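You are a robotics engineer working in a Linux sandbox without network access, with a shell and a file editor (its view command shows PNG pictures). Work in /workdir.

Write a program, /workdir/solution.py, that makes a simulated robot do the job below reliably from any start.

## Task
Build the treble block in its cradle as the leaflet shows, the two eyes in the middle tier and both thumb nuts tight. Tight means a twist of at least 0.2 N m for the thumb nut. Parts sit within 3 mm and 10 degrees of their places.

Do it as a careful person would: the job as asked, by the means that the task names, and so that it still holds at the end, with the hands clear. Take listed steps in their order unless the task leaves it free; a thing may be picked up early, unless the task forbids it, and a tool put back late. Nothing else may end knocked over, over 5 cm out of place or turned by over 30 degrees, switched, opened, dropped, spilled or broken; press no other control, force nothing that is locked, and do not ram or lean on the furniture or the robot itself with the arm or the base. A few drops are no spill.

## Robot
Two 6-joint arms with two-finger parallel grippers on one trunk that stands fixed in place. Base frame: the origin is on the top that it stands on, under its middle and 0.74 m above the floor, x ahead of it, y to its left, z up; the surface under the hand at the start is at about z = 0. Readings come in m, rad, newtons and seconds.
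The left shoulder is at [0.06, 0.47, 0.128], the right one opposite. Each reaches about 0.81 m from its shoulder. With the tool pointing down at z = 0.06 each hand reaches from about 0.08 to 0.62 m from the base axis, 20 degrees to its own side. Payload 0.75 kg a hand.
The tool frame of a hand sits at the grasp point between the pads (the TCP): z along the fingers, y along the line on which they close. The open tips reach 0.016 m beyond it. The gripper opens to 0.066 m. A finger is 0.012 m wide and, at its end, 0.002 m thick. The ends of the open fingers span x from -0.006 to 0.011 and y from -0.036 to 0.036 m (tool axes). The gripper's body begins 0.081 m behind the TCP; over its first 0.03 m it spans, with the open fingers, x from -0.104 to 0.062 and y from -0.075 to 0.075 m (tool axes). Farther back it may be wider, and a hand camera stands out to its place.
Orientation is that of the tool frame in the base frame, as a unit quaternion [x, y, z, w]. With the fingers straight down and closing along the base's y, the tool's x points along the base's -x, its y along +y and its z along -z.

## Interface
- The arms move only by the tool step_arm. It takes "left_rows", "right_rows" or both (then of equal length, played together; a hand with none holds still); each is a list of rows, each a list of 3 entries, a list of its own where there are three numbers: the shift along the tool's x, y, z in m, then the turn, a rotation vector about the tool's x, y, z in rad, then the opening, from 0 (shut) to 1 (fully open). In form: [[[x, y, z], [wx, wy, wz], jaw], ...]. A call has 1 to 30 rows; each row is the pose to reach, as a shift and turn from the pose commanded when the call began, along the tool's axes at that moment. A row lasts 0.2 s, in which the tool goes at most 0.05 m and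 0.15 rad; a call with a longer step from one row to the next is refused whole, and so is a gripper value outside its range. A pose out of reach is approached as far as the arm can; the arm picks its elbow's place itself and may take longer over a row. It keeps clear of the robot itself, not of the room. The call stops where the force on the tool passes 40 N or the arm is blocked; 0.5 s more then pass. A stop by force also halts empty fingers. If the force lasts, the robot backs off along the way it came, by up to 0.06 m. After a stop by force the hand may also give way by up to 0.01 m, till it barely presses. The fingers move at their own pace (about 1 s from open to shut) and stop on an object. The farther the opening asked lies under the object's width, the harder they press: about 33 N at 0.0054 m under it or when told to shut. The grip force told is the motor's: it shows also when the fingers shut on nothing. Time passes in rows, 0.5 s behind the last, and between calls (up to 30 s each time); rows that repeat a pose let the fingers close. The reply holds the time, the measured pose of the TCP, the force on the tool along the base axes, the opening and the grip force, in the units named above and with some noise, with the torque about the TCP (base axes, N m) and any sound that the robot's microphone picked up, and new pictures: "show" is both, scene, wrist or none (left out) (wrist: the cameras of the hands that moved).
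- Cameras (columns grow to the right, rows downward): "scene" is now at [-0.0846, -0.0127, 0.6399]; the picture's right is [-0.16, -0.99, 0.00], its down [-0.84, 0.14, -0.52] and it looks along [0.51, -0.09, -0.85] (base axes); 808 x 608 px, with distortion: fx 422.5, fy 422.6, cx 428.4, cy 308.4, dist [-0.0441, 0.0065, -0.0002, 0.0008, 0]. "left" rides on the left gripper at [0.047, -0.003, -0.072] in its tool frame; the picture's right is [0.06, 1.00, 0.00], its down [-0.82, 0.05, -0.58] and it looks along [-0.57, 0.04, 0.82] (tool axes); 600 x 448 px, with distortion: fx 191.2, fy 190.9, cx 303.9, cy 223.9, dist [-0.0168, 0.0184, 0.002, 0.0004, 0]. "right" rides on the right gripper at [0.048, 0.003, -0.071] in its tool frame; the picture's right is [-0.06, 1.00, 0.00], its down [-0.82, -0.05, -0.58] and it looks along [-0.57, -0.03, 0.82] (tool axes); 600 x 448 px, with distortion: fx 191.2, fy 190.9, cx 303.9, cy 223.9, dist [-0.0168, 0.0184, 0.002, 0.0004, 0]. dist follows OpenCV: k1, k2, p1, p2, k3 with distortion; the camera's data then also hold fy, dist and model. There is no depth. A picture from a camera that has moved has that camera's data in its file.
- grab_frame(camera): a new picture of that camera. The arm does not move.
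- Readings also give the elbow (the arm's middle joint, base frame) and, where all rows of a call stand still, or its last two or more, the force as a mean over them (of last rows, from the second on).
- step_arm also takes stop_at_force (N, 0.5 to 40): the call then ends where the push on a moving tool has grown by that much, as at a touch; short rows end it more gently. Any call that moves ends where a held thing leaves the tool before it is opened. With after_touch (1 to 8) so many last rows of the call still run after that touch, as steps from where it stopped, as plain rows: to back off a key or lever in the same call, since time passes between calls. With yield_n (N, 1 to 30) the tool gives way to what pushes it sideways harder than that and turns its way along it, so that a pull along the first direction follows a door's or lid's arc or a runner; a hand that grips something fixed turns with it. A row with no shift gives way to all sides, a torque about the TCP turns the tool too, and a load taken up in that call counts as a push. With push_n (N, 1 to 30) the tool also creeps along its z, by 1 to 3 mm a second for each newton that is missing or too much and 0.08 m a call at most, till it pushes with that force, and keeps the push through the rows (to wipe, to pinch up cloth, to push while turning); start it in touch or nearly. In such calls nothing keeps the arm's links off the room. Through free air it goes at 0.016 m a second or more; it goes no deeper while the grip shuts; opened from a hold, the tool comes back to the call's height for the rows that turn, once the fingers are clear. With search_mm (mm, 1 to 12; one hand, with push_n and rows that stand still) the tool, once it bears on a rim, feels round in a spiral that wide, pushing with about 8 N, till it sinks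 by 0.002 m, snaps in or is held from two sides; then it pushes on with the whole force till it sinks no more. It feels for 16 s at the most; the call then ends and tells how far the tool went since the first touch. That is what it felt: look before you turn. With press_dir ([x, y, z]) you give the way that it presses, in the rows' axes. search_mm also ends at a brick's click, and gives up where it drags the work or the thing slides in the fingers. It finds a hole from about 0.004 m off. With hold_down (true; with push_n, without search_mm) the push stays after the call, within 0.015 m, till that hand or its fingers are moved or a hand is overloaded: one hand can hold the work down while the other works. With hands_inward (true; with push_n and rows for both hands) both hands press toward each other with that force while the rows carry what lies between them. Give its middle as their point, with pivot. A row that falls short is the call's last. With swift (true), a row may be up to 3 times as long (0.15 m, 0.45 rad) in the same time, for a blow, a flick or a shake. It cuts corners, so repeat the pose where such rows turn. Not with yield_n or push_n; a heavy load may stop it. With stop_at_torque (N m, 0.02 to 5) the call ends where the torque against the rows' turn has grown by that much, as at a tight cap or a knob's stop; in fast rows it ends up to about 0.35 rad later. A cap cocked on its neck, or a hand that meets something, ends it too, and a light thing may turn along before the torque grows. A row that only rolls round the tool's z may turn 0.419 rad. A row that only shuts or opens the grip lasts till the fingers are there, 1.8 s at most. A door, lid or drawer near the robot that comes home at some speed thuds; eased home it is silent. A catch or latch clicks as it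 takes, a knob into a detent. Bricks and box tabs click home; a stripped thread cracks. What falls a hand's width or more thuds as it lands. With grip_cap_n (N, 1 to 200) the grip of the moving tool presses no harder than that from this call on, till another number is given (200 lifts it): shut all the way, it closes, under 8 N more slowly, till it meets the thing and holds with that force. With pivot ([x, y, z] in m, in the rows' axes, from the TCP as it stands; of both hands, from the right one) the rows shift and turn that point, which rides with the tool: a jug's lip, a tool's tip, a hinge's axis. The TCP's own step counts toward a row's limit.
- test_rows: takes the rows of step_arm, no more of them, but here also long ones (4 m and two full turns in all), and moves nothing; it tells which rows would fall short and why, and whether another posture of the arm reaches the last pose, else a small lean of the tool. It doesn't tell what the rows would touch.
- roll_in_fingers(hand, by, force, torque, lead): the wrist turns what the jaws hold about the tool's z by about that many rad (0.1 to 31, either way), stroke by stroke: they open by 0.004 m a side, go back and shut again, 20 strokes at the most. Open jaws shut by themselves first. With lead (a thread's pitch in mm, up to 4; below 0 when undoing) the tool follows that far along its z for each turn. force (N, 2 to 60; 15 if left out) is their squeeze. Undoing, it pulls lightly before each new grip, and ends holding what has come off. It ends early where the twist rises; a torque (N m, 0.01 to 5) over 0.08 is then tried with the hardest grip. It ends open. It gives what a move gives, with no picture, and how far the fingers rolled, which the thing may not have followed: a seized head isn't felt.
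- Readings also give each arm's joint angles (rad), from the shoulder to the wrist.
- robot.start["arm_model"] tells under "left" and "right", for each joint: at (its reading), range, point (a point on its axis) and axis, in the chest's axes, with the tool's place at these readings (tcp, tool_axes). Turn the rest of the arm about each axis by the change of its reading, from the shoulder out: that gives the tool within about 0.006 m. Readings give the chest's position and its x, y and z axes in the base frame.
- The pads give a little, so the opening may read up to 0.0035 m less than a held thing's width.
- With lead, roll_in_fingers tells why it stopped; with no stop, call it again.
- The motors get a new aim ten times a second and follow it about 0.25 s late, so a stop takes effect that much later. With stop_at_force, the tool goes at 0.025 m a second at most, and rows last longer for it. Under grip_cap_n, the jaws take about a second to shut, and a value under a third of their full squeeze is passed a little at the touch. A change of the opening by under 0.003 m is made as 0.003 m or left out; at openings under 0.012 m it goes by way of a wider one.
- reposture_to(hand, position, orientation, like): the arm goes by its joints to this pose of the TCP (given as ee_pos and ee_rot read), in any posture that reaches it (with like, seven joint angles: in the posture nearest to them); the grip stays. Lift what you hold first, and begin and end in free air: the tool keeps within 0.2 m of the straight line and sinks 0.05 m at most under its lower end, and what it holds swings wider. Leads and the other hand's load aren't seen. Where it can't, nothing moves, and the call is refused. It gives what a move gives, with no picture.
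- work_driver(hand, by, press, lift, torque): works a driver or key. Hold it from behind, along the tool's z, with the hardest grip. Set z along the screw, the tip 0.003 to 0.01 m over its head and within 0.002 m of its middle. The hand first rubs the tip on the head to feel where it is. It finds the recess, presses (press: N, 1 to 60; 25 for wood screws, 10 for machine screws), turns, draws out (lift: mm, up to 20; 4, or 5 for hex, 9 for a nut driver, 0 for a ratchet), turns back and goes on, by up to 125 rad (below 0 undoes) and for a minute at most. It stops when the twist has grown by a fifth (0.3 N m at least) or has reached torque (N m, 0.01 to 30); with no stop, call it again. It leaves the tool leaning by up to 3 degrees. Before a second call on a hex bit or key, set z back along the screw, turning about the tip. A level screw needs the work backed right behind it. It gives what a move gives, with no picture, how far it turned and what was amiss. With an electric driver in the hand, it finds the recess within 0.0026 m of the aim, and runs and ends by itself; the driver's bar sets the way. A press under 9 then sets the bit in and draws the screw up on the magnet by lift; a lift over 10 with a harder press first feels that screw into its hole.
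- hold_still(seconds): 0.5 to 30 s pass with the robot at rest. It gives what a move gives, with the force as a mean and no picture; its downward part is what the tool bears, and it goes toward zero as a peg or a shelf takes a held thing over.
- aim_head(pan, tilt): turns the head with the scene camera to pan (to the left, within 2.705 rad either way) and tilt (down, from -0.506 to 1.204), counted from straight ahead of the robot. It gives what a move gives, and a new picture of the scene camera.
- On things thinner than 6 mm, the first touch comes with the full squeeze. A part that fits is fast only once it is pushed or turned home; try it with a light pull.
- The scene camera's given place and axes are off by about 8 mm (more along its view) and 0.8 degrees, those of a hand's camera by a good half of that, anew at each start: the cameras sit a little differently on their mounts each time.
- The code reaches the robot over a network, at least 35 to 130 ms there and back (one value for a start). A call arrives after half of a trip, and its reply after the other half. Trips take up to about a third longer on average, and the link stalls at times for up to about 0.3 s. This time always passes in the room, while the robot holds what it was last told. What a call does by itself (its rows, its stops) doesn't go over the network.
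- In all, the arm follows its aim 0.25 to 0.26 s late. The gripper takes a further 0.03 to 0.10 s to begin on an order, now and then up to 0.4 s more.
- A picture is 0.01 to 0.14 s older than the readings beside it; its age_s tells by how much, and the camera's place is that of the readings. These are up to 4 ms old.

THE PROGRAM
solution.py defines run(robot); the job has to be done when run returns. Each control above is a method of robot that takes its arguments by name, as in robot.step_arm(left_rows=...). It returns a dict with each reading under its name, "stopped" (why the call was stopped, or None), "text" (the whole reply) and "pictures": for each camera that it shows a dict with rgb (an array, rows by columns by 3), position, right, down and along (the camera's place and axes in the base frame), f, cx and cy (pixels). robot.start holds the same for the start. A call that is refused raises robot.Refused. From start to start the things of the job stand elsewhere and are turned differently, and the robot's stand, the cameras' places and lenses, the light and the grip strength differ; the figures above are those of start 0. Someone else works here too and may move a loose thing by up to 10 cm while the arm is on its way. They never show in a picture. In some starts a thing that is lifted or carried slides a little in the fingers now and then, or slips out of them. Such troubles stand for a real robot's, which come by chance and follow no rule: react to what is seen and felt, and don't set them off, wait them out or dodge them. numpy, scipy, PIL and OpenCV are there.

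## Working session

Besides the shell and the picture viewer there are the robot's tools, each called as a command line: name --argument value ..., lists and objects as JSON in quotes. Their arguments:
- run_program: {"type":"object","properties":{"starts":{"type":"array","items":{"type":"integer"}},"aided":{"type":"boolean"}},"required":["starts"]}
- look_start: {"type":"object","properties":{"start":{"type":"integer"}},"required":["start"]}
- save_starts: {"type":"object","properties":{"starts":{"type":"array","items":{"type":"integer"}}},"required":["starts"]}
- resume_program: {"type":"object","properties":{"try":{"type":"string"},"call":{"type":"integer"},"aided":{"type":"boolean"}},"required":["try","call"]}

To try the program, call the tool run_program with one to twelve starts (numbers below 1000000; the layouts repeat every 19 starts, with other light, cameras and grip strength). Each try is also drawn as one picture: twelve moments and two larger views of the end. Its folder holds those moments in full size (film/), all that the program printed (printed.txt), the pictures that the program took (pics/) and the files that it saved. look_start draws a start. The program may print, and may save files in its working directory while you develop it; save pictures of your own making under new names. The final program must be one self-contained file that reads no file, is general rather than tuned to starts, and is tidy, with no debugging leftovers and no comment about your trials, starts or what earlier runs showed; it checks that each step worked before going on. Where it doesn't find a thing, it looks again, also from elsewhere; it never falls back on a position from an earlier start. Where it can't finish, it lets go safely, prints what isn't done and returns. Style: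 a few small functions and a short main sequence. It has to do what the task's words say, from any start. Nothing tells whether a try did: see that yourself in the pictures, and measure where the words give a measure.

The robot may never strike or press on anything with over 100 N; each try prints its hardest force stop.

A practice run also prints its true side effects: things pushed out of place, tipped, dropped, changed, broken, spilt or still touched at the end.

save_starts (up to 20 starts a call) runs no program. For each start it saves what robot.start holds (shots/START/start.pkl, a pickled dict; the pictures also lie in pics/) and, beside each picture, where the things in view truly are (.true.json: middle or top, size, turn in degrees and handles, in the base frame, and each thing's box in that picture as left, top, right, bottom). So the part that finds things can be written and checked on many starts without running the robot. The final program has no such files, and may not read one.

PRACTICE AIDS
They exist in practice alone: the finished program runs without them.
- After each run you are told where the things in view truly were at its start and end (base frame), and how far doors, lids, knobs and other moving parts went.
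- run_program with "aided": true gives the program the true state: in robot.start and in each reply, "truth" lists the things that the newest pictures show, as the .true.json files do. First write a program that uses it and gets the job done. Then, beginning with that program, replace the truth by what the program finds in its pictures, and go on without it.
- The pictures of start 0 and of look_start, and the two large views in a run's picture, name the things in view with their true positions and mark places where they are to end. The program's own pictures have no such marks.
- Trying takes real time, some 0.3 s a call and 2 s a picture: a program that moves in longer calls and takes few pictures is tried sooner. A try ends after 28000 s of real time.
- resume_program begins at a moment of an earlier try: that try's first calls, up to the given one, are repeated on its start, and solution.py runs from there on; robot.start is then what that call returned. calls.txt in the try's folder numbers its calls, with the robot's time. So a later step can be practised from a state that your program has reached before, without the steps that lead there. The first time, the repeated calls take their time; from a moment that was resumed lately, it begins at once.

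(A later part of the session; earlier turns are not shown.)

```bash
cd /workdir && cat s/a_geo.py s/b_shapes.py
```

```text
"""Builds the treble block in its cradle with two soft, roughly calibrated arms.

The head camera finds the parts. A sweep of the hand cameras then calibrates the arms, and every later
picture refines the arm, the parts and the grip in one filter. Lengths are in m; the shapes are in mm.
"""
import itertools

import cv2
import numpy as np
from scipy.spatial.transform import Rotation

MM = 1e-3
UP = np.array([0, 0, 1.0])
SIDES = {"left": 1, "right": -1}


class Failure(Exception):
    """The job cannot be finished."""


class Trouble(Failure):
    """A step has not worked, but may be tried again."""


class Stopped(Trouble):
    """The robot has cut a move short."""


# ---------------------------------------------------------------- poses

def pose(R=np.eye(3), p=(0, 0, 0)):
    T = np.eye(4)
    T[:3, :3], T[:3, 3] = R, p
    return T


def turn(axis, angle):
    i, j = (axis + 1) % 3, (axis + 2) % 3
    R = np.eye(3)
    R[i, i] = R[j, j] = np.cos(angle)
    R[j, i] = np.sin(angle)
    R[i, j] = -R[j, i]
    return R


def flat(x=0, y=0, yaw=0, z=0):
    return pose(turn(2, yaw), (x, y, z))


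def shifted(T, by):
    return pose(T[:3, :3], T[:3, 3] + by)


def inv(T):
    return pose(T[:3, :3].T, -T[:3, :3].T @ T[:3, 3])


def apply(T, points):
    return points @ T[:3, :3].T + T[:3, 3]


def twist(x):
    return pose(Rotation.from_rotvec(x[3:]).as_matrix(), x[:3])


def untwist(T):
    return np.r_[T[:3, 3], Rotation.from_matrix(T[:3, :3]).as_rotvec()]


def adjoint(T):
    R = T[:3, :3]
    return np.block([[R, np.cross(T[:3, 3], R.T).T], [np.zeros((3, 3)), R]])


def yaw_of(T):
    return np.arctan2(T[1, 0], T[0, 0])


def tilt_of(T):
    return np.arccos(np.clip(T[2, 2], -1, 1))


def upright(T, z=0):
    return flat(T[0, 3], T[1, 3], yaw_of(T), z)


def spread(shift, angle):
    """Standard deviations of a pose from mm and mrad, each one number or three."""
    return np.r_[np.broadcast_to(shift, 3), np.broadcast_to(angle, 3)] * 1e-3


def gap(A, B):
    return np.hypot(*(A[:2, 3] - B[:2, 3]))


# ---------------------------------------------------------------- arm kinematics

UPPER_ARM, FOREARM, HAND = np.array([0.05955, 0, 0.3]), 0.3, 0.1997
LOWEST = np.array([-2.9, -1.7, 0.34, -2.9, 0.25, -2.95])
HIGHEST = np.array([2.9, 1.15, 2.9, 2.9, 2.14, 2.95])
FLANGE = turn(1, np.pi / 2)
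DOWN = np.diag([-1.0, 1, -1])


def shoulder(side):
    return np.array([0.06, 0.47 * SIDES[side], 0.128])


def chain(q, side):
    """The tool's pose, and the axis of each joint with a point on it."""
    R0 = turn(2, q[0])
    R1 = R0 @ turn(1, q[1])
    R2 = R1 @ turn(1, q[2] - np.pi / 2)
    R3 = R2 @ turn(0, q[3])
    R5 = R3 @ turn(1, q[4]) @ turn(0, q[5])
    root = shoulder(side)
    elbow = root + R1 @ UPPER_ARM
    wrist = elbow + R2[:, 0] * FOREARM
    axes = np.array([UP, R0[:, 1], R0[:, 1], R2[:, 0], R3[:, 1], R5[:, 0]])
    return pose(R5 @ FLANGE, wrist + R5[:, 0] * HAND), axes, np.array([root, root, elbow, wrist, wrist, wrist])


def forward(q, side):
    return chain(q, side)[0]


def inverse(T, side):
    """Joint angles for a tool pose, elbow up. Out of reach, the arm comes out fully stretched."""
    wrist = T[:3, 3] - T[:3, 2] * HAND - shoulder(side)
    upper, kink = np.linalg.norm(UPPER_ARM), np.arctan2(UPPER_ARM[0], UPPER_ARM[2])
    bend = np.arccos(np.clip((wrist @ wrist - upper ** 2 - FOREARM ** 2) / (2 * upper * FOREARM), -1, 1))
    q0 = np.arctan2(wrist[1], wrist[0])
    q1 = np.arctan2(np.hypot(*wrist[:2]), wrist[2]) - kink
    q1 -= np.arctan2(FOREARM * np.sin(bend), upper + FOREARM * np.cos(bend))
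    M = (turn(2, q0) @ turn(1, q1 + bend + kink - np.pi / 2)).T @ T[:3, :3] @ FLANGE.T
    return np.array([q0, q1, bend + kink, np.arctan2(M[1, 0], -M[2, 0]),
                     np.arccos(np.clip(M[0, 0], -1, 1)), np.arctan2(M[0, 1], M[0, 2])])


def room_to_limits(q):
    return min((q - LOWEST).min(), (HIGHEST - q).min())


def weight_torques(q, side, borne=0.0):
    """What the arm's own weight asks of each joint, N m, while so many newtons bear the fingertips."""
    T, axes, at = chain(q, side)
    links = ((1, 0.8, 0.25 * at[1] + 0.75 * at[2]), (2, 0.33, 0.65 * at[2] + 0.35 * at[3]),
             (3, 0.41, 0.16 * at[2] + 0.84 * at[3]), (5, 0.715, apply(T, np.array([-0.008, 0, -0.1]))),
             (5, -borne / 9.81, apply(T, np.array([0.002, 0, 0.01]))))
    torques = np.zeros(6)
    for joint, mass, middle in links:
        arm = middle - at[:joint + 1]
        torques[:joint + 1] += 9.81 * mass * (arm[:, 0] * axes[:joint + 1, 1] - arm[:, 1] * axes[:joint + 1, 0])
    return torques


# ---------------------------------------------------------------- shapes

def oval(a, b, power=2.0, x=0, y=0, span=np.pi, n=48):
    angle = np.linspace(-span, span, n, endpoint=span < np.pi)
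    c, s = np.cos(angle), np.sin(angle)
    r = (abs(c) ** power + abs(s) ** power) ** (-1 / power)
    return np.c_[x + a * r * c, y + b * r * s]


def circle(r, x=0, y=0):
    return oval(r, r, 2, x, y)


def box(a, b, x=0):
    return np.array([[x + a, b], [x - a, b], [x - a, -b], [x + a, -b]], float)


def oval_end(a, b, power, cut):
    return oval(a, b, power, span=np.arctan2((1 - (cut / a) ** power) ** (1 / power), cut / a), n=33)


class Prism:
    """An outline with holes, drawn up from z0 to z1, with points and tangents along its rims."""

    def __init__(self, loops, z0, z1, top, side=None, walls=None, foot=True):
        self.loops = [np.array(loop) * MM for loop in loops]
        self.z0, self.z1, self.top, self.side, self.walls = z0 * MM, z1 * MM, top, side, walls
        self.middle = (self.loops[0].min(0) + self.loops[0].max(0)) / 2
        self.radius = np.linalg.norm(self.loops[0] - self.middle, axis=1).max()
        rims = [self.rim(loop, self.z1) for loop in self.loops]
        self.rims = np.vstack(rims + [self.rim(self.loops[0], self.z0 + 0.7 * MM)] * foot)
        self.corner = self.middle - self.radius - 0.3 * MM
        solid = np.zeros((int(2 * self.radius / 1e-4) + 8,) * 2, np.uint8)
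        cv2.fillPoly(solid, [np.round((loop - self.corner) / 1e-4).astype(np.int32) for loop in self.loops], 1)
        self.solid = cv2.erode(solid, np.ones((5, 5))) > 0

    @staticmethod
    def rim(loop, z):
        step = np.roll(loop, -1, 0) - loop
        length = np.linalg.norm(step, axis=1)
        run = np.r_[0, np.cumsum(length)]
        n = int(run[-1] / (1.5 * MM))
        at = (np.arange(n) + 0.5) * run[-1] / n
        i = np.searchsorted(run, at) - 1
        along = step[i] / length[i, None]
        return np.c_[loop[i] + (at - run[i])[:, None] * along, np.full(n, z), along, np.zeros(n)]

    def outline(self, scale=1.0):
        """The outer loop at the top, then at the foot."""
        loop = self.middle + (self.loops[0] - self.middle) * scale
        return np.vstack([np.c_[loop, np.full(len(loop), z)] for z in (self.z1, self.z0)])

    def edges(self, eye):
        """Rows of point and tangent, with the upright edges as they show from the eye."""
        if not self.walls:
            return self.rims
        corners = self.loops[0]
        if self.walls == "round":
            d = eye[:2] - self.middle
            angle = np.arctan2(d[1], d[0]) + np.array([1, -1]) * np.arccos(min(1, self.radius / np.hypot(*d)))
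            corners = self.middle + self.radius * np.c_[np.cos(angle), np.sin(angle)]
        z = np.arange(self.z0 + MM, self.z1, 1.5 * MM)
        lines = np.c_[np.repeat(corners, len(z), 0), np.tile(z, len(corners)), np.tile(UP, (len(z) * len(corners), 1))]
        return np.vstack([self.rims, lines])

    def hides(self, points, eye):
        """Whether the prism lies between each point and the eye."""
        ray, off = eye - points + 1e-9, points[:, :2] - self.middle
        through = (np.array([[self.z0 + 1e-4], [self.z1 - 1e-4]]) - points[:, 2]) / ray[:, 2]
        square = (ray[:, :2] ** 2).sum(1)
        nearest = -(off * ray[:, :2]).sum(1) / square
        half = np.sqrt(np.maximum(nearest ** 2 - ((off ** 2).sum(1) - self.radius ** 2) / square, 0))
        enter = np.maximum(np.maximum(through.min(0), nearest - half), 0)
        leave = np.minimum(np.minimum(through.max(0), nearest + half), 1)
        hidden = leave > enter
        t = enter[hidden, None] + (leave - enter)[hidden, None] * np.linspace(0.04, 0.96, 9)
        cell = (points[hidden, None, :2] + t[..., None] * ray[hidden, None, :2] - self.corner) / 1e-4 + 0.5
        hidden[hidden] = self.solid[cell[..., 1].astype(int), cell[..., 0].astype(int)].any(1)
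        return hidden


BOLT = 46
BOARD, CHEEK_TOP, POST_TOP, STUD_TOP = 12 * MM, 12 * MM, 96 * MM, 109 * MM


def make_shapes():
    plate = oval(63, 29, 2.78, n=96)
    holes = [box(5, 5, BOLT), box(5, 5, -BOLT), circle(6.5)]
    spacer = [oval_end(63, 29, 2.78, 35) - [BOLT, 0], box(5, 5)]
    jaw = np.vstack([oval_end(63.8, 29.8, 2.78, 30), [[30, 36], [80, 36], [80, -36], [30, -36]]])

    def eye(inner, outer):
        x = outer + 14.4
        return [Prism([circle(outer, x), circle(inner, x)], 3.8, 12.6, "steel"),
                Prism([circle(outer - 2, x), circle(inner + 2, x)], 12.6, 14.7, "steel", foot=False),
                Prism(spacer, 0, 16.3, "steel", "mirror")]

    return {
        "cradle": [Prism([box(90, 55)], 0, 11.5, "board", "board")]
        + [Prism([jaw * s], 12, 18, "blue") for s in (1, -1)]
        + [Prism([circle(3.7, x, y)], 12, 12.3, None, foot=False) for x in (75.1, -75.1) for y in (44.1, -44.1)],
        "bolted cheek": [Prism([plate], 0, 11.1, "oak", "oak"), Prism([circle(6)], 12, 94.4, "post", "post", "round")]
        + [Prism([box(4.5, 4.5, x)], 12, 94, "post", "post", "flat") for x in (BOLT, -BOLT)]
        + [Prism([circle(3, x)], 94, 106.8, None, None, "round", False) for x in (BOLT, -BOLT)],
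        "partition": [Prism([plate] + holes, 0, 9.3, "oak", "oak")],
        "strapped cheek": [Prism([plate], 0, 9.9, "oak", "oak"),
                           Prism([oval(55.5, 10.6, 7.5, n=96)] + holes, 10, 13.9, "steel", foot=False)],
        "wooden spacer": [Prism(spacer, 0, 16.3, "red", "red")],
        "small eye": eye(6.5, 14), "large eye": eye(13, 21),
        "bush": [Prism([circle(9.7), circle(6.8)], 0, 16, "brass", "brass", "round")],
        "sheave": [Prism([circle(25.85), circle(10.75)], 0, 15.5, "dark", "dark")],
        "nut": [Prism([circle(12.4), circle(3.6)], 3, 13, "brass", "brass", "round")],
    }


SHAPES = make_shapes()
BODIES = {kind: np.vstack([prism.outline(scale) for prism in prisms for scale in (1, 0.7, 0.35)])
          for kind, prisms in SHAPES.items()}
ONE_WAY_UP = ("bolted cheek", "strapped cheek", "nut")
LOOKS_ALIKE = {"cradle": 2, "bolted cheek": 2, "partition": 2, "strapped cheek": 2, "wooden spacer": 1,
               "small eye": 1, "large eye": 1, "bush": 24, "sheave": 24, "nut": 24}  # times in a full turn
FINGER = ((16, -3.5, 8.5, 2), (0, -8, 13, 8), (-20, -14, 19, 17), (-40, -21, 26, 23), (-55, -26, 30, 24),
          (-81, -19, 24, 24))  # sections: z, x from, x to, thickness
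HAND_BOXES = (((-19, -75, -108), (25, 75, -77)), ((24, -10, -90), (65, 10, -67)), ((-50, -22, -140), (25, 22, -85)),
              ((-104, -26, -140), (-50, 26, -92)), ((-30, -30, -230), (30, 30, -140)))


def hand_cloud():
    """Points on the fingers when shut, the way each moves as they open, and points on the rest of the hand."""
    sections, fingers, body = np.array(FINGER[::-1], float), [], []
    for z in np.r_[16:-20:-3, -20:-82:-5]:
        x0, x1, thick = (np.interp(z, sections[:, 0], sections[:, k]) for k in (1, 2, 3))
        ring = box((x1 - x0) / 2, thick / 2, (x0 + x1) / 2) + [0, thick / 2]
        for a, b in zip(ring, np.roll(ring, 1, 0)):
            fingers += [[*p, z] for p in np.linspace(a, b, int(np.hypot(*(b - a)) / 5) + 1, endpoint=False)]
    for (low, high), step in zip(HAND_BOXES, (5, 5, 8, 8, 15)):
        grid = np.stack(np.meshgrid(*[np.linspace(a, b, (b - a) // step + 2) for a, b in zip(low, high)]), -1)
        body.append(grid[(np.isclose(grid, low) | np.isclose(grid, high)).any(-1)])
    fingers, body = np.array(fingers), np.vstack(body)
    points = np.vstack([fingers, fingers * [1, -1, 1], body]) * MM
    return points, np.outer(np.repeat([0.5, -0.5, 0], [len(fingers), len(fingers), len(body)]), [0, 1, 0])


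HAND_POINTS, HAND_SPREAD = hand_cloud()
```

```bash
cd /workdir && cat s/g_world.py
```

```text
# ---------------------------------------------------------------- looking

STOCK = {"cradle": 1, "bolted cheek": 1, "partition": 2, "strapped cheek": 1, "wooden spacer": 4,
         "small eye": 1, "large eye": 1, "bush": 3, "sheave": 3, "nut": 2}
TWINS = {"bush": "nut", "nut": "bush", "small eye": "large eye", "large eye": "small eye"}
FAIR_FIT, GOOD_FIT = 0.75, 1.0  # the share of edges that fit, plus half the score of the colours
# Turn toward the middle, radius, height, lean, side lean and roll of the tool for each calibration picture.
SWEEP = ((0.1, 0.46, 0.18, 0.0, 0.0, 0.0), (0.15, 0.3, 0.17, -0.2, 0.2, 0.9), (0.6, 0.27, 0.21, 0.1, 0.0, -0.7),
         (1.15, 0.3, 0.17, -0.1, -0.2, 0.2), (1.2, 0.47, 0.17, 0.1, 0.0, 1.5), (0.9, 0.5, 0.17, 0.25, 0.0, 2.6),
         (0.8, 0.38, 0.24, 0.3, 0.3, 1.0), (1.0, 0.5, 0.17, 0.45, -0.1, -0.1), (0.95, 0.52, 0.16, 0.2, 0.1, -1.3),
         (0.6, 0.46, 0.17, 0.1, -0.3, -2.4), (0.45, 0.38, 0.2, 0.4, -0.3, -0.6))


def likely_poses(table, relief, kind, spot):
    """Of all the ways in which a part may lie at this spot, those that suit the colours best, upright or not."""
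    body, sight, poses = BODIES[kind], (spot - table.eye) / (spot - table.eye)[2], []
    for k, up in enumerate(np.linspace(1, -1, 120)[:120 if kind == "nut" else 70]):
        for spin in np.arange(0, 2 * np.pi / LOOKS_ALIKE[kind], 0.3):
            R = turn(2, 2.4 * k) @ turn(1, np.arccos(up)) @ turn(2, spin)
            T = pose(R, spot - R @ (body.min(0) + body.max(0)) / 2)
            poses += [shifted(T, sight * rise) for rise in relief.rests(apply(T, body[::2]))
                      if spot[2] + rise < table.eye[2] - 0.05]
    if np.ptp(body) < 0.03:
        return poses
    fits = [table.match(kind, T, np.full(2, int(np.ptp(body) / 4 / CELL) + 4)) for T in poses]
    poses = [T for _, _, T in sorted(fits, key=lambda fit: -fit[0] * max(fit[1], 0))]
    return [T for T in poses if tilt_of(T) < 0.01][:8] + poses[:40]


class World:
    """The arms, the things on the table, and the looking that keeps both known."""

    def __init__(self, robot):
        self.robot, self.belief, self.head = robot, Belief(), Camera("scene")
        self.arms = [Arm(robot, side) for side in SIDES]
        self.things, self.table, self.leaflet = [], TABLE, None
        self.errors = [self.head.error] + [error for arm in self.arms for error in arm.errors]
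        for error in self.errors:
            self.belief.doubt(error, error.sigma)

    def loose(self, kind=None):
        return [t for t in self.things if not t.built and not t.holder and kind in (None, t.kind)]

    def one(self, kind):
        if kind in self.missing():
            raise Trouble(f"the {kind} was not found")
        return next(thing for thing in self.things if thing.kind == kind)

    def relief(self, without=None):
        return Relief([t for t in self.things if not t.holder and t is not without], self.table, self.leaflet)

    def park(self, arm):
        q = np.array([0.1 * SIDES[arm.side], -0.3, 1.6, 0, 1.7, 0])
        if abs(arm.goal - q).max() > 0.01:
            arm.travel(q, self.relief())

    def make_room(self, arm):
        for other in self.arms:
            if other is not arm:
                self.park(other)

    def view(self, camera, reply):
        """The camera's picture, less what the hands, the arms and the leaflet hide."""
        view, back = camera.view(reply), inv(camera.place())
        ball = np.vstack([np.eye(3), -np.eye(3)]) * 0.055
        for arm in self.arms:
            hand = apply(back @ arm.tool(), HAND_POINTS + HAND_SPREAD * arm.width)
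            pieces = [hand[HAND_SPREAD[:, 1] > 0], hand[HAND_SPREAD[:, 1] < 0]]
            if arm is not camera.arm:
                at = chain(arm.q, arm.side)[2]
                joints = [at[0] * [1, 1, 0], at[0], at[2], at[3]]
                pieces += [hand[HAND_SPREAD[:, 1] == 0]]
                pieces += [apply(back, np.vstack([a + ball, b + ball])) for a, b in zip(joints, joints[1:])]
            for piece in pieces:
                if (piece[:, 2] > 0.01).any():
                    view.cover(piece[piece[:, 2] > 0.01], 4)
        if self.leaflet is not None:
            sheet = apply(back, np.vstack([np.linspace(a, b, 9) for a in self.leaflet for b in self.leaflet]))
            if (sheet[:, 2] > 0.01).any():
                view.cover(sheet[sheet[:, 2] > 0.01], 3)
        return view

    def sightings(self, view, camera, known=(), least=0.38):
        """What the picture shows on the table besides the known things: kind, pose and quality, best first."""
        table, found = TableMap(view, camera.place(), self.table), []
        for thing in known:
            table.strike(thing.kind, thing.place())
        for kind, T, score in table.things(STOCK):
            fits = [(k, *fit_level([(view, camera.place())], k, T)) for k in {kind, TWINS.get(kind, kind)}]
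            kind, T, share = max(fits, key=lambda fit: fit[2])
            if share > least and share + score > least + 0.6:
                found.append((kind, T, share + score))
        return sorted(found, key=lambda sighting: -sighting[2])

    def missing(self):
        return [kind for kind, n in STOCK.items() if sum(thing.kind == kind for thing in self.things) < n]

    def add(self, kind, T, sigma=LYING):
        self.things.append(Thing(kind, T))
        self.belief.doubt(self.things[-1], sigma)
        return self.things[-1]

    def forget(self, *things):
        self.things = [thing for thing in self.things if thing not in things]

    def drift(self, arm):
        """What the last picture told about this arm's local error fades as the hand moves on."""
        move = untwist(inv(arm.pictured) @ forward(arm.q, arm.side))
        keep = 0.95 * np.exp(-np.linalg.norm(move[:3]) / 0.15 - np.linalg.norm(move[3:]) / 0.7)
        arm.local.value, arm.pictured = arm.local.value * keep, forward(arm.q, arm.side)
        self.belief.doubt(arm.local, arm.local.sigma * np.sqrt(1 - keep ** 2), keep)

    def edges_in(self, view, camera, things):
        """The visible edges of each of these things."""
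        back, eye = inv(camera.place()), camera.place()[:3, 3]
        near = [(t, back @ t.place()) for t in self.things
                if camera.arm is None or np.linalg.norm(t.place()[:3, 3] - eye) < 0.42]
        edges = {}
        for thing, T in near:
            if thing in things:
                others = [(t.kind, at) for t, at in near if t is not thing and
                          (t.holder or gap(t.place(), thing.place()) < (0.25 if t.kind == "bolted cheek" else 0.12))]
                edges[thing] = visible_edges(view, thing.kind, T, others)
        return {thing: e for thing, e in edges.items() if len(e) >= 25}

    def track(self, view, camera, things, reach=4):
        """Fits the things' edges in the picture. Returns for each thing in sight the share of edges that fit."""
        edges, shares = self.edges_in(view, camera, things), {}
        shifts = {}
        for thing, e in edges.items():
            T = inv(camera.place()) @ thing.place()
            uv, normal = view.across(apply(T, e[:, :3]), e[:, 3:] @ T[:3, :3].T)[:2]
            shift, score = view.best_shift(uv, normal, reach)
            if score > 0.12:
                shifts[thing] = (e[:, :3].mean(0), view.pixels(apply(T, e[:, :3].mean(0))) + shift)

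        def evidence(step):
            back, found = inv(camera.place()), []
            if step is None:
                return [(t, *spot_evidence(view, back @ t.place(), *spot, 1.5)) for t, spot in shifts.items()]
            if step == 2.5:
                edges.update(self.edges_in(view, camera, shifts))
            for thing in shifts:
                H, g, shares[thing] = edge_evidence(view, edges[thing], back @ thing.place(), step)
                if step > 2.5 or shares[thing] > 0.35:
                    found.append((thing, H, g))
            return found

        self.belief.update(camera, evidence, (None, 4, 3, 2.5, 2, 1.5))
        return {thing: shares.get(thing, 0) for thing in edges}

    def look(self, arm, also=(), reach=4):
        """Takes in the picture of the arm's last move. Returns the share of fitting edges of each thing in sight."""
        self.drift(arm)
        arm.view = self.view(arm.camera, arm.reply)
        things = [t for t in self.things if not t.built or t.kind == "bolted cheek" or t in also]
        shares = self.track(arm.view, arm.camera, things, reach)
        self.debug(arm, shares)  #DBG
        return shares

    def go_and_look(self, arm, q):
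        """Looks from these joint angles, or from wherever the arm is held up on its way there."""
        self.make_room(arm)
        try:
            arm.travel(q, self.relief(), show=True)
        except Stopped:
            arm.rise(0.03, show=True)
        return self.look(arm)

    def forget_moved(self, view, camera, shares):
        """Forgets the loose things that are gone from their places, or show up nearby. Tells if there are any."""
        unseen = [thing for thing in self.loose() if shares.get(thing, 0) < 0.3]
        gone = [thing for thing in unseen if thing in shares and self.in_plain_sight(view, camera, thing)]
        for kind, T, quality in self.sightings(view, camera, self.things):
            if quality > 1.3 and kind not in self.missing() + [thing.kind for thing in gone]:
                gone += [thing for thing in unseen if thing.kind == kind and 0.015 < gap(T, thing.T) < 0.12][:1]
        gone and print("gone", [(t.kind, t.T[:2, 3].round(3), shares.get(t)) for t in gone])  #DBG
        self.forget(*gone)
        return bool(gone)

    def in_plain_sight(self, view, camera, thing):
        edges = self.edges_in(view, camera, [thing]).get(thing, ())
        near = camera.arm is None or np.linalg.norm(thing.T[:3, 3] - camera.place()[:3, 3]) < 0.25
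        return near and thing.kind != "cradle" and len(edges) > 0.4 * sum(len(p.rims) for p in SHAPES[thing.kind])

    def views(self, first):
        """Pictures of the table, one after the other: the first arm's last one, the head's, and a sweep of each hand."""
        if first:
            shares = self.look(first)
            yield first.view, first.camera, shares
        view = self.overview()
        yield view, self.head, self.track(view, self.head, self.loose())
        for arm in self.arms:
            for q in self.sweep(arm):
                shares = self.go_and_look(arm, q)
                yield arm.view, arm.camera, shares

    def recount(self, first=None):
        """Checks where things are, and goes on looking while a part is missing."""
        tried = []
        for view, camera, shares in self.views(first):
            self.forget_moved(view, camera, shares)
            if self.missing():
                table, relief = self.unexplained(view, camera), self.relief()
                for kind in self.missing():
                    spots = [relief.meets(table.eye, blob) for blob in table.blobs(kind)]
                    spots = [s for s in spots if np.hypot(s[0] - 0.06, abs(s[1]) - 0.47) > 0.112]
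                    spots = [s for s in spots if all(k != kind or np.linalg.norm(s - t) > 0.02 for k, t in tried)]
                    for spot in spots[:2]:
                        if kind in self.missing():
                            tried.append((kind, spot))
                            self.examine(kind, spot)
            if not self.missing():
                return

    def unexplained(self, view, camera):
        table = TableMap(view, camera.place(), self.table)
        table.explain([(thing.kind, thing.place()) for thing in self.things])
        return table

    def peeks(self, spot, relief):
        """Up to three ways to look closely at a spot, from different sides."""
        ways = [Way(arm, grip, 1, flat(*spot[:2], yaw, spot[2]), relief, 0, 0.12)
                for arm in self.arms for grip in PEEKS for yaw in np.arange(12) * np.pi / 6]
        ways, chosen = cheapest(ways, len(ways)), []
        while ways and len(chosen) < 3:
            way = ways[0]
            chosen.append(way)
            ways = [w for w in ways if gap(w.tool @ w.arm.camera.mount, way.tool @ way.arm.camera.mount) > 0.055]
            ways.sort(key=lambda other: other.cost + other.grip.cost + 3 * (other.arm is not way.arm))
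        return chosen

    def examine(self, kind, spot, starts=()):
        """Looks for a part that may lie any way up near a spot, or in one of these poses. Adds it if it is there."""
        relief, starts, shots, tables, quality = self.relief(), list(starts), [], [], 0
        ways = self.peeks(spot, relief)
        print("examine", kind, spot.round(3), len(ways))  #DBG
        for way in ways:
            way.arm.jaw = OPENING
            self.go_and_look(way.arm, way.arm.joints_for(way.tool))
            shots.append((way.arm.view, way.arm.camera.place()))
            tables.append(self.unexplained(way.arm.view, way.arm.camera))
            spots = [relief.meets(tables[-1].eye, blob) for blob in tables[-1].blobs(kind)]
            for other in [other for other in spots if np.hypot(*(other - spot)[:2]) < 0.04][:1]:
                starts += likely_poses(tables[-1], relief, kind, other)
            if starts and len(shots) >= min(2, len(ways)):
                quality, T = self.best_pose(shots, tables, kind, starts)
            if not starts or quality > GOOD_FIT:
                break
        if quality > FAIR_FIT:
            return self.add(kind, T, LYING if T[2, 3] == 0 else spread(2, 60))

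    def best_pose(self, shots, tables, kind, starts):
        """Fits a part's edges from each of these poses. Returns quality and pose of the best fit that can stand."""
        relief, fits = self.relief(), [(0, None)]
        others = [(thing.kind, thing.T) for thing in self.things if gap(thing.T, starts[0]) < 0.12]
        rough = [fit_edges(shots, kind, start, spread(3, 100), (8, 6, 4), others) for start in starts]
        for T, _ in sorted(rough, key=lambda fit: -fit[1])[:60]:
            T, share = fit_edges(shots, kind, T, spread(3, 100), (4, 3, 2, 2), others)
            if T[2, 2] < 0 and kind not in ONE_WAY_UP:
                T = T @ pose(turn(0, np.pi), UP * BODIES[kind][:, 2].max())
            propped = relief.heights(apply(T, BODIES[kind]), SNUG).any()
            level = tilt_of(T) < (0.1 if propped else 0.6)
            if level and T[2, 3] < 4 * MM:
                T, share = fit_level(shots, kind, T, 0, others)
            body = apply(T, np.vstack([prism.outline() for prism in SHAPES[kind]]))
            sunk = np.mean(body[:, 2] < relief.heights(body, SNUG) - 3 * MM)
            if share > 0.45 and relief.clearance(body, EASY) < 5 * MM:
                colour = np.mean([table.match(kind, T, np.array([1, 1]))[1] for table in tables])
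                fits.append((share + colour / 2 + 0.08 * level - max(0, sunk - 0.1), T))
        quality, T = max(fits, key=lambda fit: fit[0])  #DBG
        print("fit", kind, "%.2f" % quality, T is not None and (T[:3, 3].round(3), "tilt %.0f" % np.degrees(tilt_of(T))))  #DBG
        return max(fits, key=lambda fit: fit[0])

    def sweep(self, arm):
        """Joint angles from which the hand's camera sees its half of the table, turned all sorts of ways."""
        relief, sign = self.relief(), -SIDES[arm.side]
        for heading, radius, height, lean, side_lean, roll in SWEEP:
            R = turn(2, sign * heading)
            T = pose(R @ turn(1, -lean) @ turn(0, sign * side_lean) @ DOWN @ turn(2, sign * roll),
                     shoulder(arm.side) * [1, 1, 0] + R[:, 0] * radius + UP * height)
            q = inverse(T, arm.side)
            if room_to_limits(q) > 0 and relief.clearance(apply(T, arm.cloud()), WIDE) > 0.025:
                yield q

    def overview(self):
        for arm in self.arms:
            self.park(arm)
        return self.view(self.head, self.robot.aim_head(pan=0.0, tilt=1.0))

    def find_furniture(self):
        """Finds the table's edges and the leaflet. Returns the head's picture."""
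        for arm in self.arms:
            self.park(arm)
        self.leaflet = None
        view = self.overview()
        self.table, self.leaflet = TableMap(view, self.head.place()).furniture()
        view.cover(apply(inv(self.head.place()), self.leaflet), 8)
        return view

    def pin_down(self, view, camera):
        """Pairs what a hand camera shows with the things, under the shift that most pairs share."""
        found = self.sightings(view, camera, least=0.3)
        pairs = [(thing, T) for kind, T, _ in found for thing in self.loose(kind) if gap(T, thing.T) < 0.07]
        shifts = np.array([T[:2, 3] - thing.T[:2, 3] for thing, T in pairs]).reshape(-1, 2)
        votes = [np.exp(-((shifts - s) ** 2).sum(1) / 0.015 ** 2).sum() - 10 * np.hypot(*s) for s in shifts]
        back, middle = inv(camera.place()), UP * SIGHT_LEVEL
        spots = [(thing, view.pixels(apply(back @ T, middle))) for (thing, T), s in zip(pairs, shifts)
                 if np.hypot(*(s - shifts[np.argmax(votes)])) < 0.02]
        return spots

    def take_spots(self, view, camera, spots):
        self.belief.update(camera, lambda _: [
            (t, *spot_evidence(view, inv(camera.place()) @ t.T, UP * SIGHT_LEVEL, uv, 2)) for t, uv in spots], range(3))

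    def survey(self):
        """Finds the things with the head, then calibrates the arms on them."""
        view = self.find_furniture()
        for kind, T, _ in self.sightings(view, self.head):
            if kind in self.missing() and all(gap(T, thing.T) > 0.015 for thing in self.things):
                self.add(kind, T)
        print("table", self.table.ravel().round(3), self.leaflet[:2, :2].ravel().round(3), self.missing())  #DBG
        self.track(view, self.head, self.things)
        shots = [(self.head, view, None)]
        for arm in self.arms:
            for q in self.sweep(arm):
                arm.travel(q, self.relief(), show=True)
                self.drift(arm)
                view = self.view(arm.camera, arm.reply)
                self.take_spots(view, arm.camera, self.pin_down(view, arm.camera))
                shots.append((arm.camera, view, arm.q))
            self.park(arm)
        for reach in (5, 3):
            self.calibrate(shots, reach)
        self.find_furniture()
        self.recount()

    def calibrate(self, shots, reach):
        """Goes through the pictures anew, by their edges, starting from what they have given so far."""
        for error in self.errors:
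            self.belief.doubt(error, error.sigma)
        for thing in self.things:
            self.belief.doubt(thing, LYING)
        now = [arm.q for arm in self.arms]
        for camera, view, q in shots:
            if camera.arm:
                camera.arm.set_joints(q)
                self.drift(camera.arm)
            shares = self.track(view, camera, self.things, reach)
            print("poor", camera.name, " ".join(f"{s:.2f}" for s in shares.values())) if reach < 4 and np.mean(list(shares.values())) < 0.75 else 0  #DBG
        for arm, q in zip(self.arms, now):
            arm.set_joints(q)
            reach < 4 and print(arm.side, *[(e.value * 1e3).round(1) for e in arm.errors])  #DBG
```

```bash
cd /workdir && cat s/h_work.py s/z_main.py
```

```text
# ---------------------------------------------------------------- the leaflet's steps

LEFT, MIDDLE, RIGHT = 1, 0, -1
TIER, PARTITION, SHEAVE, THREAD_START = 17 * MM, 10 * MM, 16 * MM, 102 * MM
PAST_RIM = 6.5 * MM  # a part that is caught on a rim does not seem to sink as far as this


def steps():
    """Kind, place along the block and height over the bolted cheek's underside, in the leaflet's order."""
    found, z = [("bolted cheek", MIDDLE, 0)], CHEEK_TOP
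    for left, right, lid in (("wooden spacer", "wooden spacer", "partition"), ("small eye", "large eye", "partition"),
                             ("wooden spacer", "wooden spacer", "strapped cheek")):
        found += [(left, LEFT, z), (right, RIGHT, z), ("bush", MIDDLE, z), ("sheave", MIDDLE, z), (lid, MIDDLE, z + TIER)]
        z += TIER + PARTITION
    return found + [("nut", LEFT, THREAD_START), ("nut", RIGHT, THREAD_START)]


def seat_for(world, kind, side, z):
    if kind == "bolted cheek":
        return Seat(flat(z=BOARD), world.one("cradle"), (6 * MM,))
    cheek = world.one("bolted cheek")
    T = flat(yaw=np.pi * (side * cheek.T[1, 0] < 0)) @ flat(abs(side) * BOLT * MM, z=z)
    if kind == "nut":  # at the end of its reach the hand has to lean a little
        away = min((((cheek.T @ T)[:3, 3] - shoulder(s)) * [1, 1, 0] for s in SIDES), key=np.linalg.norm)
        lean = np.cross(away, UP) * max(0, 1 - 0.552 / np.linalg.norm(away)) / HAND
        T = T @ twist(np.r_[0, 0, 0, lean @ (cheek.T @ T)[:3, :3]])
    rims = {"nut": (STUD_TOP - z,), "bush": (POST_TOP - z,), "sheave": (POST_TOP - z, SHEAVE)}
    return Seat(T, cheek, rims.get(kind, (STUD_TOP - z, POST_TOP - z)))


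# ---------------------------------------------------------------- taking and putting

def offset(thing, T):
    """How far the thing is from T: sideways at the worse of its ends, upward, and by its tilt."""
    reach = 0.046 if LOOKS_ALIKE[thing.kind] == 2 else 0.007 * (LOOKS_ALIKE[thing.kind] == 1)
    seen = inv(T) @ thing.place()
    ends = apply(seen, np.array([[reach, 0, 0], [-reach, 0, 0]]))
    return np.hypot(ends[:, 0] - [reach, -reach], ends[:, 1]).max(), seen[2, 3], np.arccos(min(1, seen[2, 2]))


def like_turned(seat, thing):
    """Of the turns of the seat that look alike, the one nearest to the part's."""
    step = 2 * np.pi / LOOKS_ALIKE[thing.kind]
    return seat.turned(step * round(yaw_of(inv(seat.place()) @ thing.place()) / step))


def is_threaded(thing, seat):
    """Whether the part is on the posts or in the cradle, so that it cannot be carried off."""
    near = seat.base is not None and gap(thing.place(), seat.place()) < 8 * MM
    return near and offset(thing, seat.place())[1] < seat.rims[0] - 3 * MM


def is_nearly_home(thing, seat):
    """Whether the part is better let go than held on to. A sheave may sit tight from the top of its bush on."""
    top = seat.rims[-1] + 2 * MM if thing.kind == "sheave" else min(FARTHEST_DROP, seat.rims[-1] - PAST_RIM)
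    return offset(thing, seat.place())[1] < top


def is_seated(thing, T):
    aside, high, tilt = offset(thing, T)
    return aside < 3 * MM and high < 2.5 * MM and tilt < 0.06


def grasp(world, way):
    """Comes down on the part, checking that it is still there, and shuts the fingers on it."""
    arm, thing = way.arm, way.thing
    hold, arm.jaw = inv(thing.T) @ way.tool, way.grip.opening
    world.make_room(arm)
    arm.travel(arm.joints_for(shifted(way.tool, UP * (HOVER + 0.015))), world.relief())
    for height in (HOVER, 0, 0, 0, 0):
        arm.come_down(shifted(thing.T @ hold, UP * height), 0.015 if height else 0.03, show=True)
        shares = world.look(arm)
        if shares.get(thing, 0) < (0.35 if height else 0.3):
            world.forget(thing)
            raise Trouble(f"the {thing.kind} is not where it was")
        if height and world.forget_moved(arm.view, arm.camera, shares):
            raise Trouble("things have been moved")
        miss = arm.tool()[:3, 3] - (thing.T @ hold)[:3, 3]
        print("  pick", (miss / MM - UP * height / MM).round(1), "share %.2f" % shares[thing])  #DBG
        if np.hypot(*miss[:2]) < 2 * MM and miss[2] < 1.5 * MM:
            break
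    else:
        raise Trouble(f"the fingers do not get round the {thing.kind}")
    way.haven, thing.share = arm.tool(), shares[thing]
    arm.set_jaw(0)
    print("  width %.1f of %.1f" % (arm.width / MM, way.grip.width / MM), arm.reply[arm.side + "_grasp_force"])  #DBG
    if not -5 * MM < arm.width - way.grip.width < 2 * MM:
        world.forget(thing)
        raise Trouble(f"the {thing.kind} is not between the fingers")
    world.belief.attach(thing, arm)
    world.belief.doubt(thing, spread((1.5, 1.5, 0.2), (8, 8, 50)), keep=1)


def carry(world, arm, seat):
    """Lifts the part, and brings it close to the place over its seat."""
    arm.line(shifted(arm.tool(arm.goal), UP * 0.03), show=True)
    watch_load(world, arm, reach=7)
    above = seat.place(seat.rims[0] + 0.02) @ inv(arm.load.T)
    aside = (shoulder(arm.side) * [1, 0.3, 0] - above[:3, 3]) * [1, 1, 0]
    near = shifted(above, (0.06 if seat.base else 0) * aside / np.linalg.norm(aside) + UP * 0.012)
    arm.travel(arm.joints_for(near), world.relief(), show=True)
    watch_load(world, arm)


def watch_load(world, arm, reach=4):
    """Takes in a picture of what the hand holds, which may have slid since the last one."""
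    thing = arm.load
    world.belief.doubt(thing, adjoint(inv(thing.T)) * spread(0.1, (2, 5, 2)), keep=1)
    share = world.look(arm, reach=reach).get(thing, 0)
    if share < 0.8 * thing.share:
        world.belief.doubt(thing, adjoint(inv(thing.T)) * spread((4, 0.5, 4), (15, 120, 30)), keep=1)
        before = thing.T  #DBG
        for wide in (20, 6):
            world.track(arm.view, arm.camera, [thing], wide)
        print("slid?", thing.kind, "%.2f %.2f" % (thing.share, share), (untwist(thing.T @ inv(before)) * 1e3).round(1))  #DBG
        share = world.look(arm).get(thing, 0)
    if share < 0.45:
        raise Trouble(f"the {thing.kind} has slipped")
    thing.share = share


def line_up(world, arm, seat, height, tolerance):
    """Comes down to this height over the seat, again and again, till the part is right above it."""
    for attempt in range(10):
        arm.come_down(seat.place(height) @ inv(arm.load.T), 0.01, show=True)
        watch_load(world, arm)
        print("  line %.0f" % (height / MM), (untwist(inv(seat.place(height)) @ arm.load.place()) * 1e3).round(1), "%.2f" % arm.load.share)  #DBG
        aside, _, tilt = offset(arm.load, seat.place(height))
        if aside < tolerance * (1 + attempt / 6) and tilt < 0.03:
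            return
    raise Trouble(f"the {arm.load.kind} cannot be lined up")


def lower(world, arm, seat, height):
    """Lowers the part to this height over its seat, by steps short enough to press but lightly if it catches."""
    thing, start = arm.load, offset(arm.load, seat.place())[1]
    for step in np.linspace(start, height, int(abs(start - height) / 0.02) + 2)[1:]:
        T, radii = seat.place(step), [2.5 * MM, 4.5 * MM]
        if thing.kind == "nut":
            arm.sink(max(0, offset(thing, T)[1]))
        else:
            arm.line(T @ inv(thing.T), step=4 * MM)
        print("  lower %.0f" % (step / MM), (untwist(inv(T) @ thing.place()) * 1e3).round(1), np.round(arm.reply[arm.side + "_contact_force"], 1))  #DBG
        for attempt in range(4):
            high = offset(thing, T)[1]
            if high > 2.5 * MM and not arm.is_borne():
                arm.bear_down(min(high, 4 * MM))
                print("  bear", (untwist(inv(T) @ thing.place()) * 1e3).round(1), np.round(arm.reply[arm.side + "_contact_force"], 1))  #DBG
            elif high > 3.5 * MM and radii and not is_nearly_home(thing, seat):
                arm.wiggle(radii.pop(0), show=True)
                watch_load(world, arm)
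                print("wiggle", thing.kind, "%.0f %.1f" % (step / MM, high / MM), (untwist(inv(T) @ thing.place()) * 1e3).round(1), np.round(arm.reply[arm.side + "_contact_force"], 1))  #DBG
        _, high, tilt = offset(thing, T)
        if high > 3.5 * MM or tilt > 0.05:
            return False
    return True


def thread_on(world, arm, seat, drop):
    """Brings the held part down past each rim. Once past the last one, it is not lifted again."""
    for attempt in range(8):
        height = offset(arm.load, seat.place())[1]
        ahead = [rim for rim in seat.rims if rim - PAST_RIM < height]
        if ahead:
            if ahead[0] < seat.rims[0] and height > ahead[0] + 0.02:
                lower(world, arm, seat, ahead[0] + 0.014)
            line_up(world, arm, seat, ahead[0] + 4 * MM, 2 * MM if seat.base is None else MM if ahead[1:] else 0.6 * MM)
        height = max(drop, ahead[0] - 10 * MM) if ahead else drop
        went_down = lower(world, arm, seat, height)
        if not ahead or (height == drop if went_down else is_nearly_home(arm.load, seat)):
            return
    raise Trouble(f"the {arm.load.kind} catches on its way down")


def work_home(world, arm, seat):
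    """Presses a sheave that sits tight on its bush down while turning it, always the same way round."""
    sheave, centre, relief = arm.load, seat.place(), world.relief()
    hand = HAND_POINTS + HAND_SPREAD * arm.width
    tools = [centre @ flat(yaw=yaw) @ inv(sheave.T) for yaw in np.linspace(-0.3, 0.3, 13)]
    room = [min(relief.clearance(apply(T, hand), SNUG), room_to_limits(arm.joints_for(T)) / 50, 0) for T in tools]
    tools = [T for T, left in zip(tools, room) if left > room[6] - MM]
    for force in (18, 24, 24, 28):
        high = offset(sheave, centre)[1]
        if high < 1.5 * MM:
            return
        arm.line(shifted(tools[0], UP * high))
        path = [shifted(T, UP * high / 2) for T in [tools[0]] * 3 + tools + [tools[-1]] * 2]
        arm.follow([arm.joints_for(T) for T in path], force=force)
        print("pressed", force, len(tools), "%.1f" % (high / MM), (untwist(inv(centre) @ sheave.place()) * 1e3).round(1), np.round(arm.reply[arm.side + "_contact_force"], 1))  #DBG
        arm.follow([arm.joints_for(shifted(tools[-1], UP * offset(sheave, centre)[1]))] * 3, show=True)
        watch_load(world, arm)
        print("after", (untwist(inv(centre) @ sheave.place()) * 1e3).round(1), "%.2f" % sheave.share)  #DBG


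def let_go(world, arm, opening, seat):
    """Opens the hand on a part, and sees that it lies in its place. The pin may hide a bush that is far down it."""
    thing, T = arm.load, seat.place()
    felt_home = thing.kind == "bush" and is_threaded(thing, seat) and is_nearly_home(thing, seat)
    arm.set_jaw(opening)
    thing.T, thing.holder, arm.load = T, None, None
    world.belief.doubt(thing, spread((1, 1, 2), (20, 20, 40)))
    arm.line(shifted(arm.tool(arm.goal), UP * 0.014), show=True)
    share = world.look(arm).get(thing, 0)
    print("  put", (untwist(inv(T) @ thing.T) * 1e3).round(1), "share %.2f" % share)  #DBG
    if felt_home:
        thing.T = T
    elif share < 0.5 or not is_seated(thing, T):
        raise Trouble(f"the {thing.kind} does not lie in its place")


def move(world, take, give, seat):
    """Takes a part and puts it on its seat, which may be a place on the table."""
    arm, thing = take.arm, take.thing
    grasp(world, take)
    if is_threaded(thing, seat):
        seat = like_turned(seat, thing)
    else:
        seat = seat.turned(give.yaw - take.yaw)
        carry(world, arm, seat)
    thread_on(world, arm, seat, give.drop)
    if seat.base and thing.kind == "sheave":
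        work_home(world, arm, seat)
    if seat.base and thing.kind != "bolted cheek":
        world.belief.doubt(seat.base, spread((0.5, 0.5, 0), (0.5, 0.5, 8)), keep=1)
    if seat.base and thing.kind == "nut":
        screw_on(world, arm, thing, seat)
    else:
        let_go(world, arm, take.grip.opening, seat)
    thing.built = seat.base is not None
    if not thing.built:
        thing.T = upright(thing.T)
        world.belief.doubt(thing, LYING)
    arm.line(shifted(arm.tool(arm.goal), UP * (seat.rims[0] + 0.012)), step=0.015)


# ---------------------------------------------------------------- the thumb nuts

STROKE, TIGHT, WRIST_FRICTION = 2.7, 0.2, 0.055
ON_NUT = next(grip for grip in GRIPS["nut"] if grip.is_straight)


def grip_anew(world, arm, nut, angle):
    """Opens the fingers, turns the wrist back, and centres the hand on the nut. Tells if the nut is in sight."""
    arm.jaw = ON_NUT.opening
    arm.roll(angle, 0.41, show=True)
    world.belief.doubt(nut, spread((0.6, 0.6, 1), (5, 5, 0)), keep=1)
    share = world.look(arm, reach=6).get(nut, 0)
    miss = arm.tool()[:3, 3] - nut.T[:3, 3] - UP * ON_NUT.tool[2, 3]
    print("  regrip", (miss / MM).round(1), "share %.2f" % share, "z %.1f" % (nut.T[2, 3] / MM))  #DBG
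    if np.hypot(*miss[:2]) > 1.5 * MM or abs(miss[2]) > 2.5 * MM:
        arm.come_down(pose(arm.tool(arm.goal)[:3, :3], arm.tool()[:3, 3] - miss), 0.006)
    return share > 0.35


def run_down(arm, run):
    """One stroke of the wrist, slower near the end of the thread. Tells if a twist has ended it."""
    arm.jaw = 0
    arm.sink(0.7 * MM if run > 0.5 * MM else 2 * MM)
    try:
        arm.roll(STROKE, 0.41 if run < 2.8 * MM else 0.21, stop_at_torque=0.75 * TIGHT)
    except Stopped:
        return True
    return False


def tighten(arm):
    """Turns on slowly till the fingers slip. Returns the twist that they have put on the nut."""
    arm.jaw, twists = 0, []
    for _ in range(7):
        arm.roll(arm.command[5] + 0.04, 0.05)
        twists.append(-np.dot(arm.reply[arm.side + "_wrist_torque"], arm.tool()[:3, 2]) - WRIST_FRICTION)
        print("  twist %.2f lag %.0f w %.1f" % (twists[-1], (arm.command[5] - arm.q[5]) * 1e3, arm.width / MM), (arm.tool()[:3, 3] / MM).round(1), arm.reply[arm.side + "_grasp_force"])  #DBG
    return np.convolve(twists, np.ones(3) / 3, "valid").max()


def screw_on(world, arm, nut, seat):
    """Runs a nut that sits on its stud down the thread, stroke by stroke, and tightens it."""
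    resists, twists = False, [0]
    nut.T = upright(nut.place(), nut.place()[2, 3])
    nut.holder = arm.load = None
    world.belief.doubt(nut, spread(1, (10, 10, 0)))
    for stroke in range(20):
        if arm.jaw > 0 or stroke:
            felt = abs(arm.width - ON_NUT.width) < 4 * MM
            if not grip_anew(world, arm, nut, 0.17 * len(twists) - 0.17 - STROKE) and not felt:
                raise Trouble("the nut is not on its stud")
        run = seat.place()[2, 3] - nut.T[2, 3]
        if resists and run > 2.5 * MM:
            twists.append(tighten(arm))
            resists = twists[-1] > TIGHT / 2
        else:
            resists = run_down(arm, run)
        print("  stroke", stroke, resists, "q %.2f lag %.0f w %.1f" % (arm.q[5], (arm.command[5] - arm.q[5]) * 1e3, arm.width / MM), arm.reply[arm.side + "_contact_force"], arm.reply[arm.side + "_wrist_torque"])  #DBG
        if max(twists) > TIGHT * (1.4 if len(twists) < 5 else 1.1):
            print("tight after", stroke, "%.1f" % (run / MM), np.round(twists[1:], 2), arm.reply[arm.side + "_grasp_force"])  #DBG
            arm.set_jaw(ON_NUT.opening)
            return
    raise Failure("the nut does not get tight")


# ---------------------------------------------------------------- after a mishap

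def free_hand(world, way, seat):
    """Lets go of what the hand holds, on the posts if it is there and else on the table, and raises the hand."""
    arm, thing = way.arm, way.arm.load
    if thing:
        arm.set_jaw(0)
        if arm.width > 5 * MM and not is_threaded(thing, seat):
            arm.travel(arm.joints_for(shifted(way.haven, UP * HOVER)), world.relief())
            arm.come_down(shifted(way.haven, UP * 2 * MM), 0.02)
        thing.T = thing.place()
        thing.holder = arm.load = None
        world.forget(thing)
    arm.set_jaw(max(way.grip.opening, arm.width + PLAY))
    arm.rise(0.03, show=True)


def come_onto(world, arm, nut):
    """Brings the open hand straight down round a nut that sits on its stud."""
    relief = world.relief(without=nut)
    ways = cheapest([Way(arm, ON_NUT, LOOKS_ALIKE["nut"], nut.T, relief, 0.02, 4 * MM)], 1)
    if not ways:
        raise Trouble("the nut is out of reach")
    arm.jaw = ON_NUT.opening
    world.make_room(arm)
    arm.travel(arm.joints_for(shifted(ways[0].tool, UP * 0.02)), relief)
    arm.come_down(ways[0].tool, 0.015)


def find_on_posts(world, way, seat):
    """Looks for a part that has left the hand over its seat. A nut that sits on its stud is screwed on from there."""
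    kind, tilts = way.thing.kind, 0.2 * np.array([[0, 0], [1, 0], [-1, 0], [0, 1], [0, -1]])
    starts = [seat.place(height) @ twist(np.r_[0, 0, 0, tilt, 0])
              for height in np.arange(-4 * MM, seat.rims[0] + 4 * MM, 4 * MM) for tilt in tilts]
    world.forget(way.thing)
    thing = world.examine(kind, seat.place(SIGHT_LEVEL)[:3, 3], starts)
    way.thing = thing or way.thing
    if thing and is_threaded(thing, seat):
        print("on posts", kind, (untwist(inv(seat.place()) @ thing.T) * 1e3).round(1))  #DBG
        if kind == "nut":
            thing.T = seat.place(offset(thing, seat.place())[1])
            come_onto(world, way.arm, thing)
            screw_on(world, way.arm, thing, seat)
            way.arm.rise(0.03)
        thing.built = kind == "nut" or is_seated(thing, like_turned(seat, thing).place())


def recover(world, way, seat):
    """Frees the hand and finds out where things are now."""
    free_hand(world, way, seat)
    first = way.arm
    if gap(way.thing.T, seat.place()) < 0.025 and not way.thing.built:
        find_on_posts(world, way, seat)
        first = None
    if first or world.missing():
        world.recount(first)


# ---------------------------------------------------------------- one step of the leaflet

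def candidates(world, kind, last):
    """The parts to choose from: first any that does not lie flat on the table, then the one moved last."""
    if not world.loose(kind):
        world.recount()
    things = world.loose(kind)
    if not things:
        raise Failure(f"no {kind} was found")
    astray = [thing for thing in things if tilt_of(thing.T) > 0.1 or thing.T[2, 3] > 4 * MM]
    return astray[:1] or [thing for thing in things if last and thing is last.thing] or things


def fit_part(world, kind, side, z):
    """Brings a part of this kind to its seat, by way of the table where one grip will not do."""
    built, take, upset, failed = sum(thing.built for thing in world.things), None, False, []
    for attempt in range(20):
        seat = seat_for(world, kind, side, z)
        try:
            if upset:
                recover(world, take, seat)
                upset = False
            elif tilt_of((things := candidates(world, kind, take))[0].T) > FALLEN:
                take, haven = plan_righting(world, things[0])
                grasp(world, take)
                take.haven, upset = haven, True
            else:
                take, give, to = plan_move(world, things, seat, failed)
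                move(world, take, give, to)
        except Trouble as trouble:
            print("Trying again, as", trouble)
            failed.append(take)
            upset = take is not None
        if sum(thing.built for thing in world.things) > built and not upset:
            return
    raise Failure(f"the {kind} cannot be got into its place")


def leave(world):
    """Opens the hands and takes them clear."""
    for arm in world.arms:
        try:
            arm.load = None
            arm.set_jaw(arm.width + 2 * PLAY)
            world.park(arm)
        except Stopped as trouble:
            print(trouble)


def run(robot):
    world, to_do = World(robot), steps()
    try:
        world.survey()
        while to_do:
            fit_part(world, *to_do[0])
            to_do.pop(0)
        print("The block is built and both nuts are tight.")
    except (Failure, robot.Refused) as trouble:
        print(f"Stopped, as {trouble}. Not fitted:", ", ".join(step[0] for step in to_do))
    leave(world)
```

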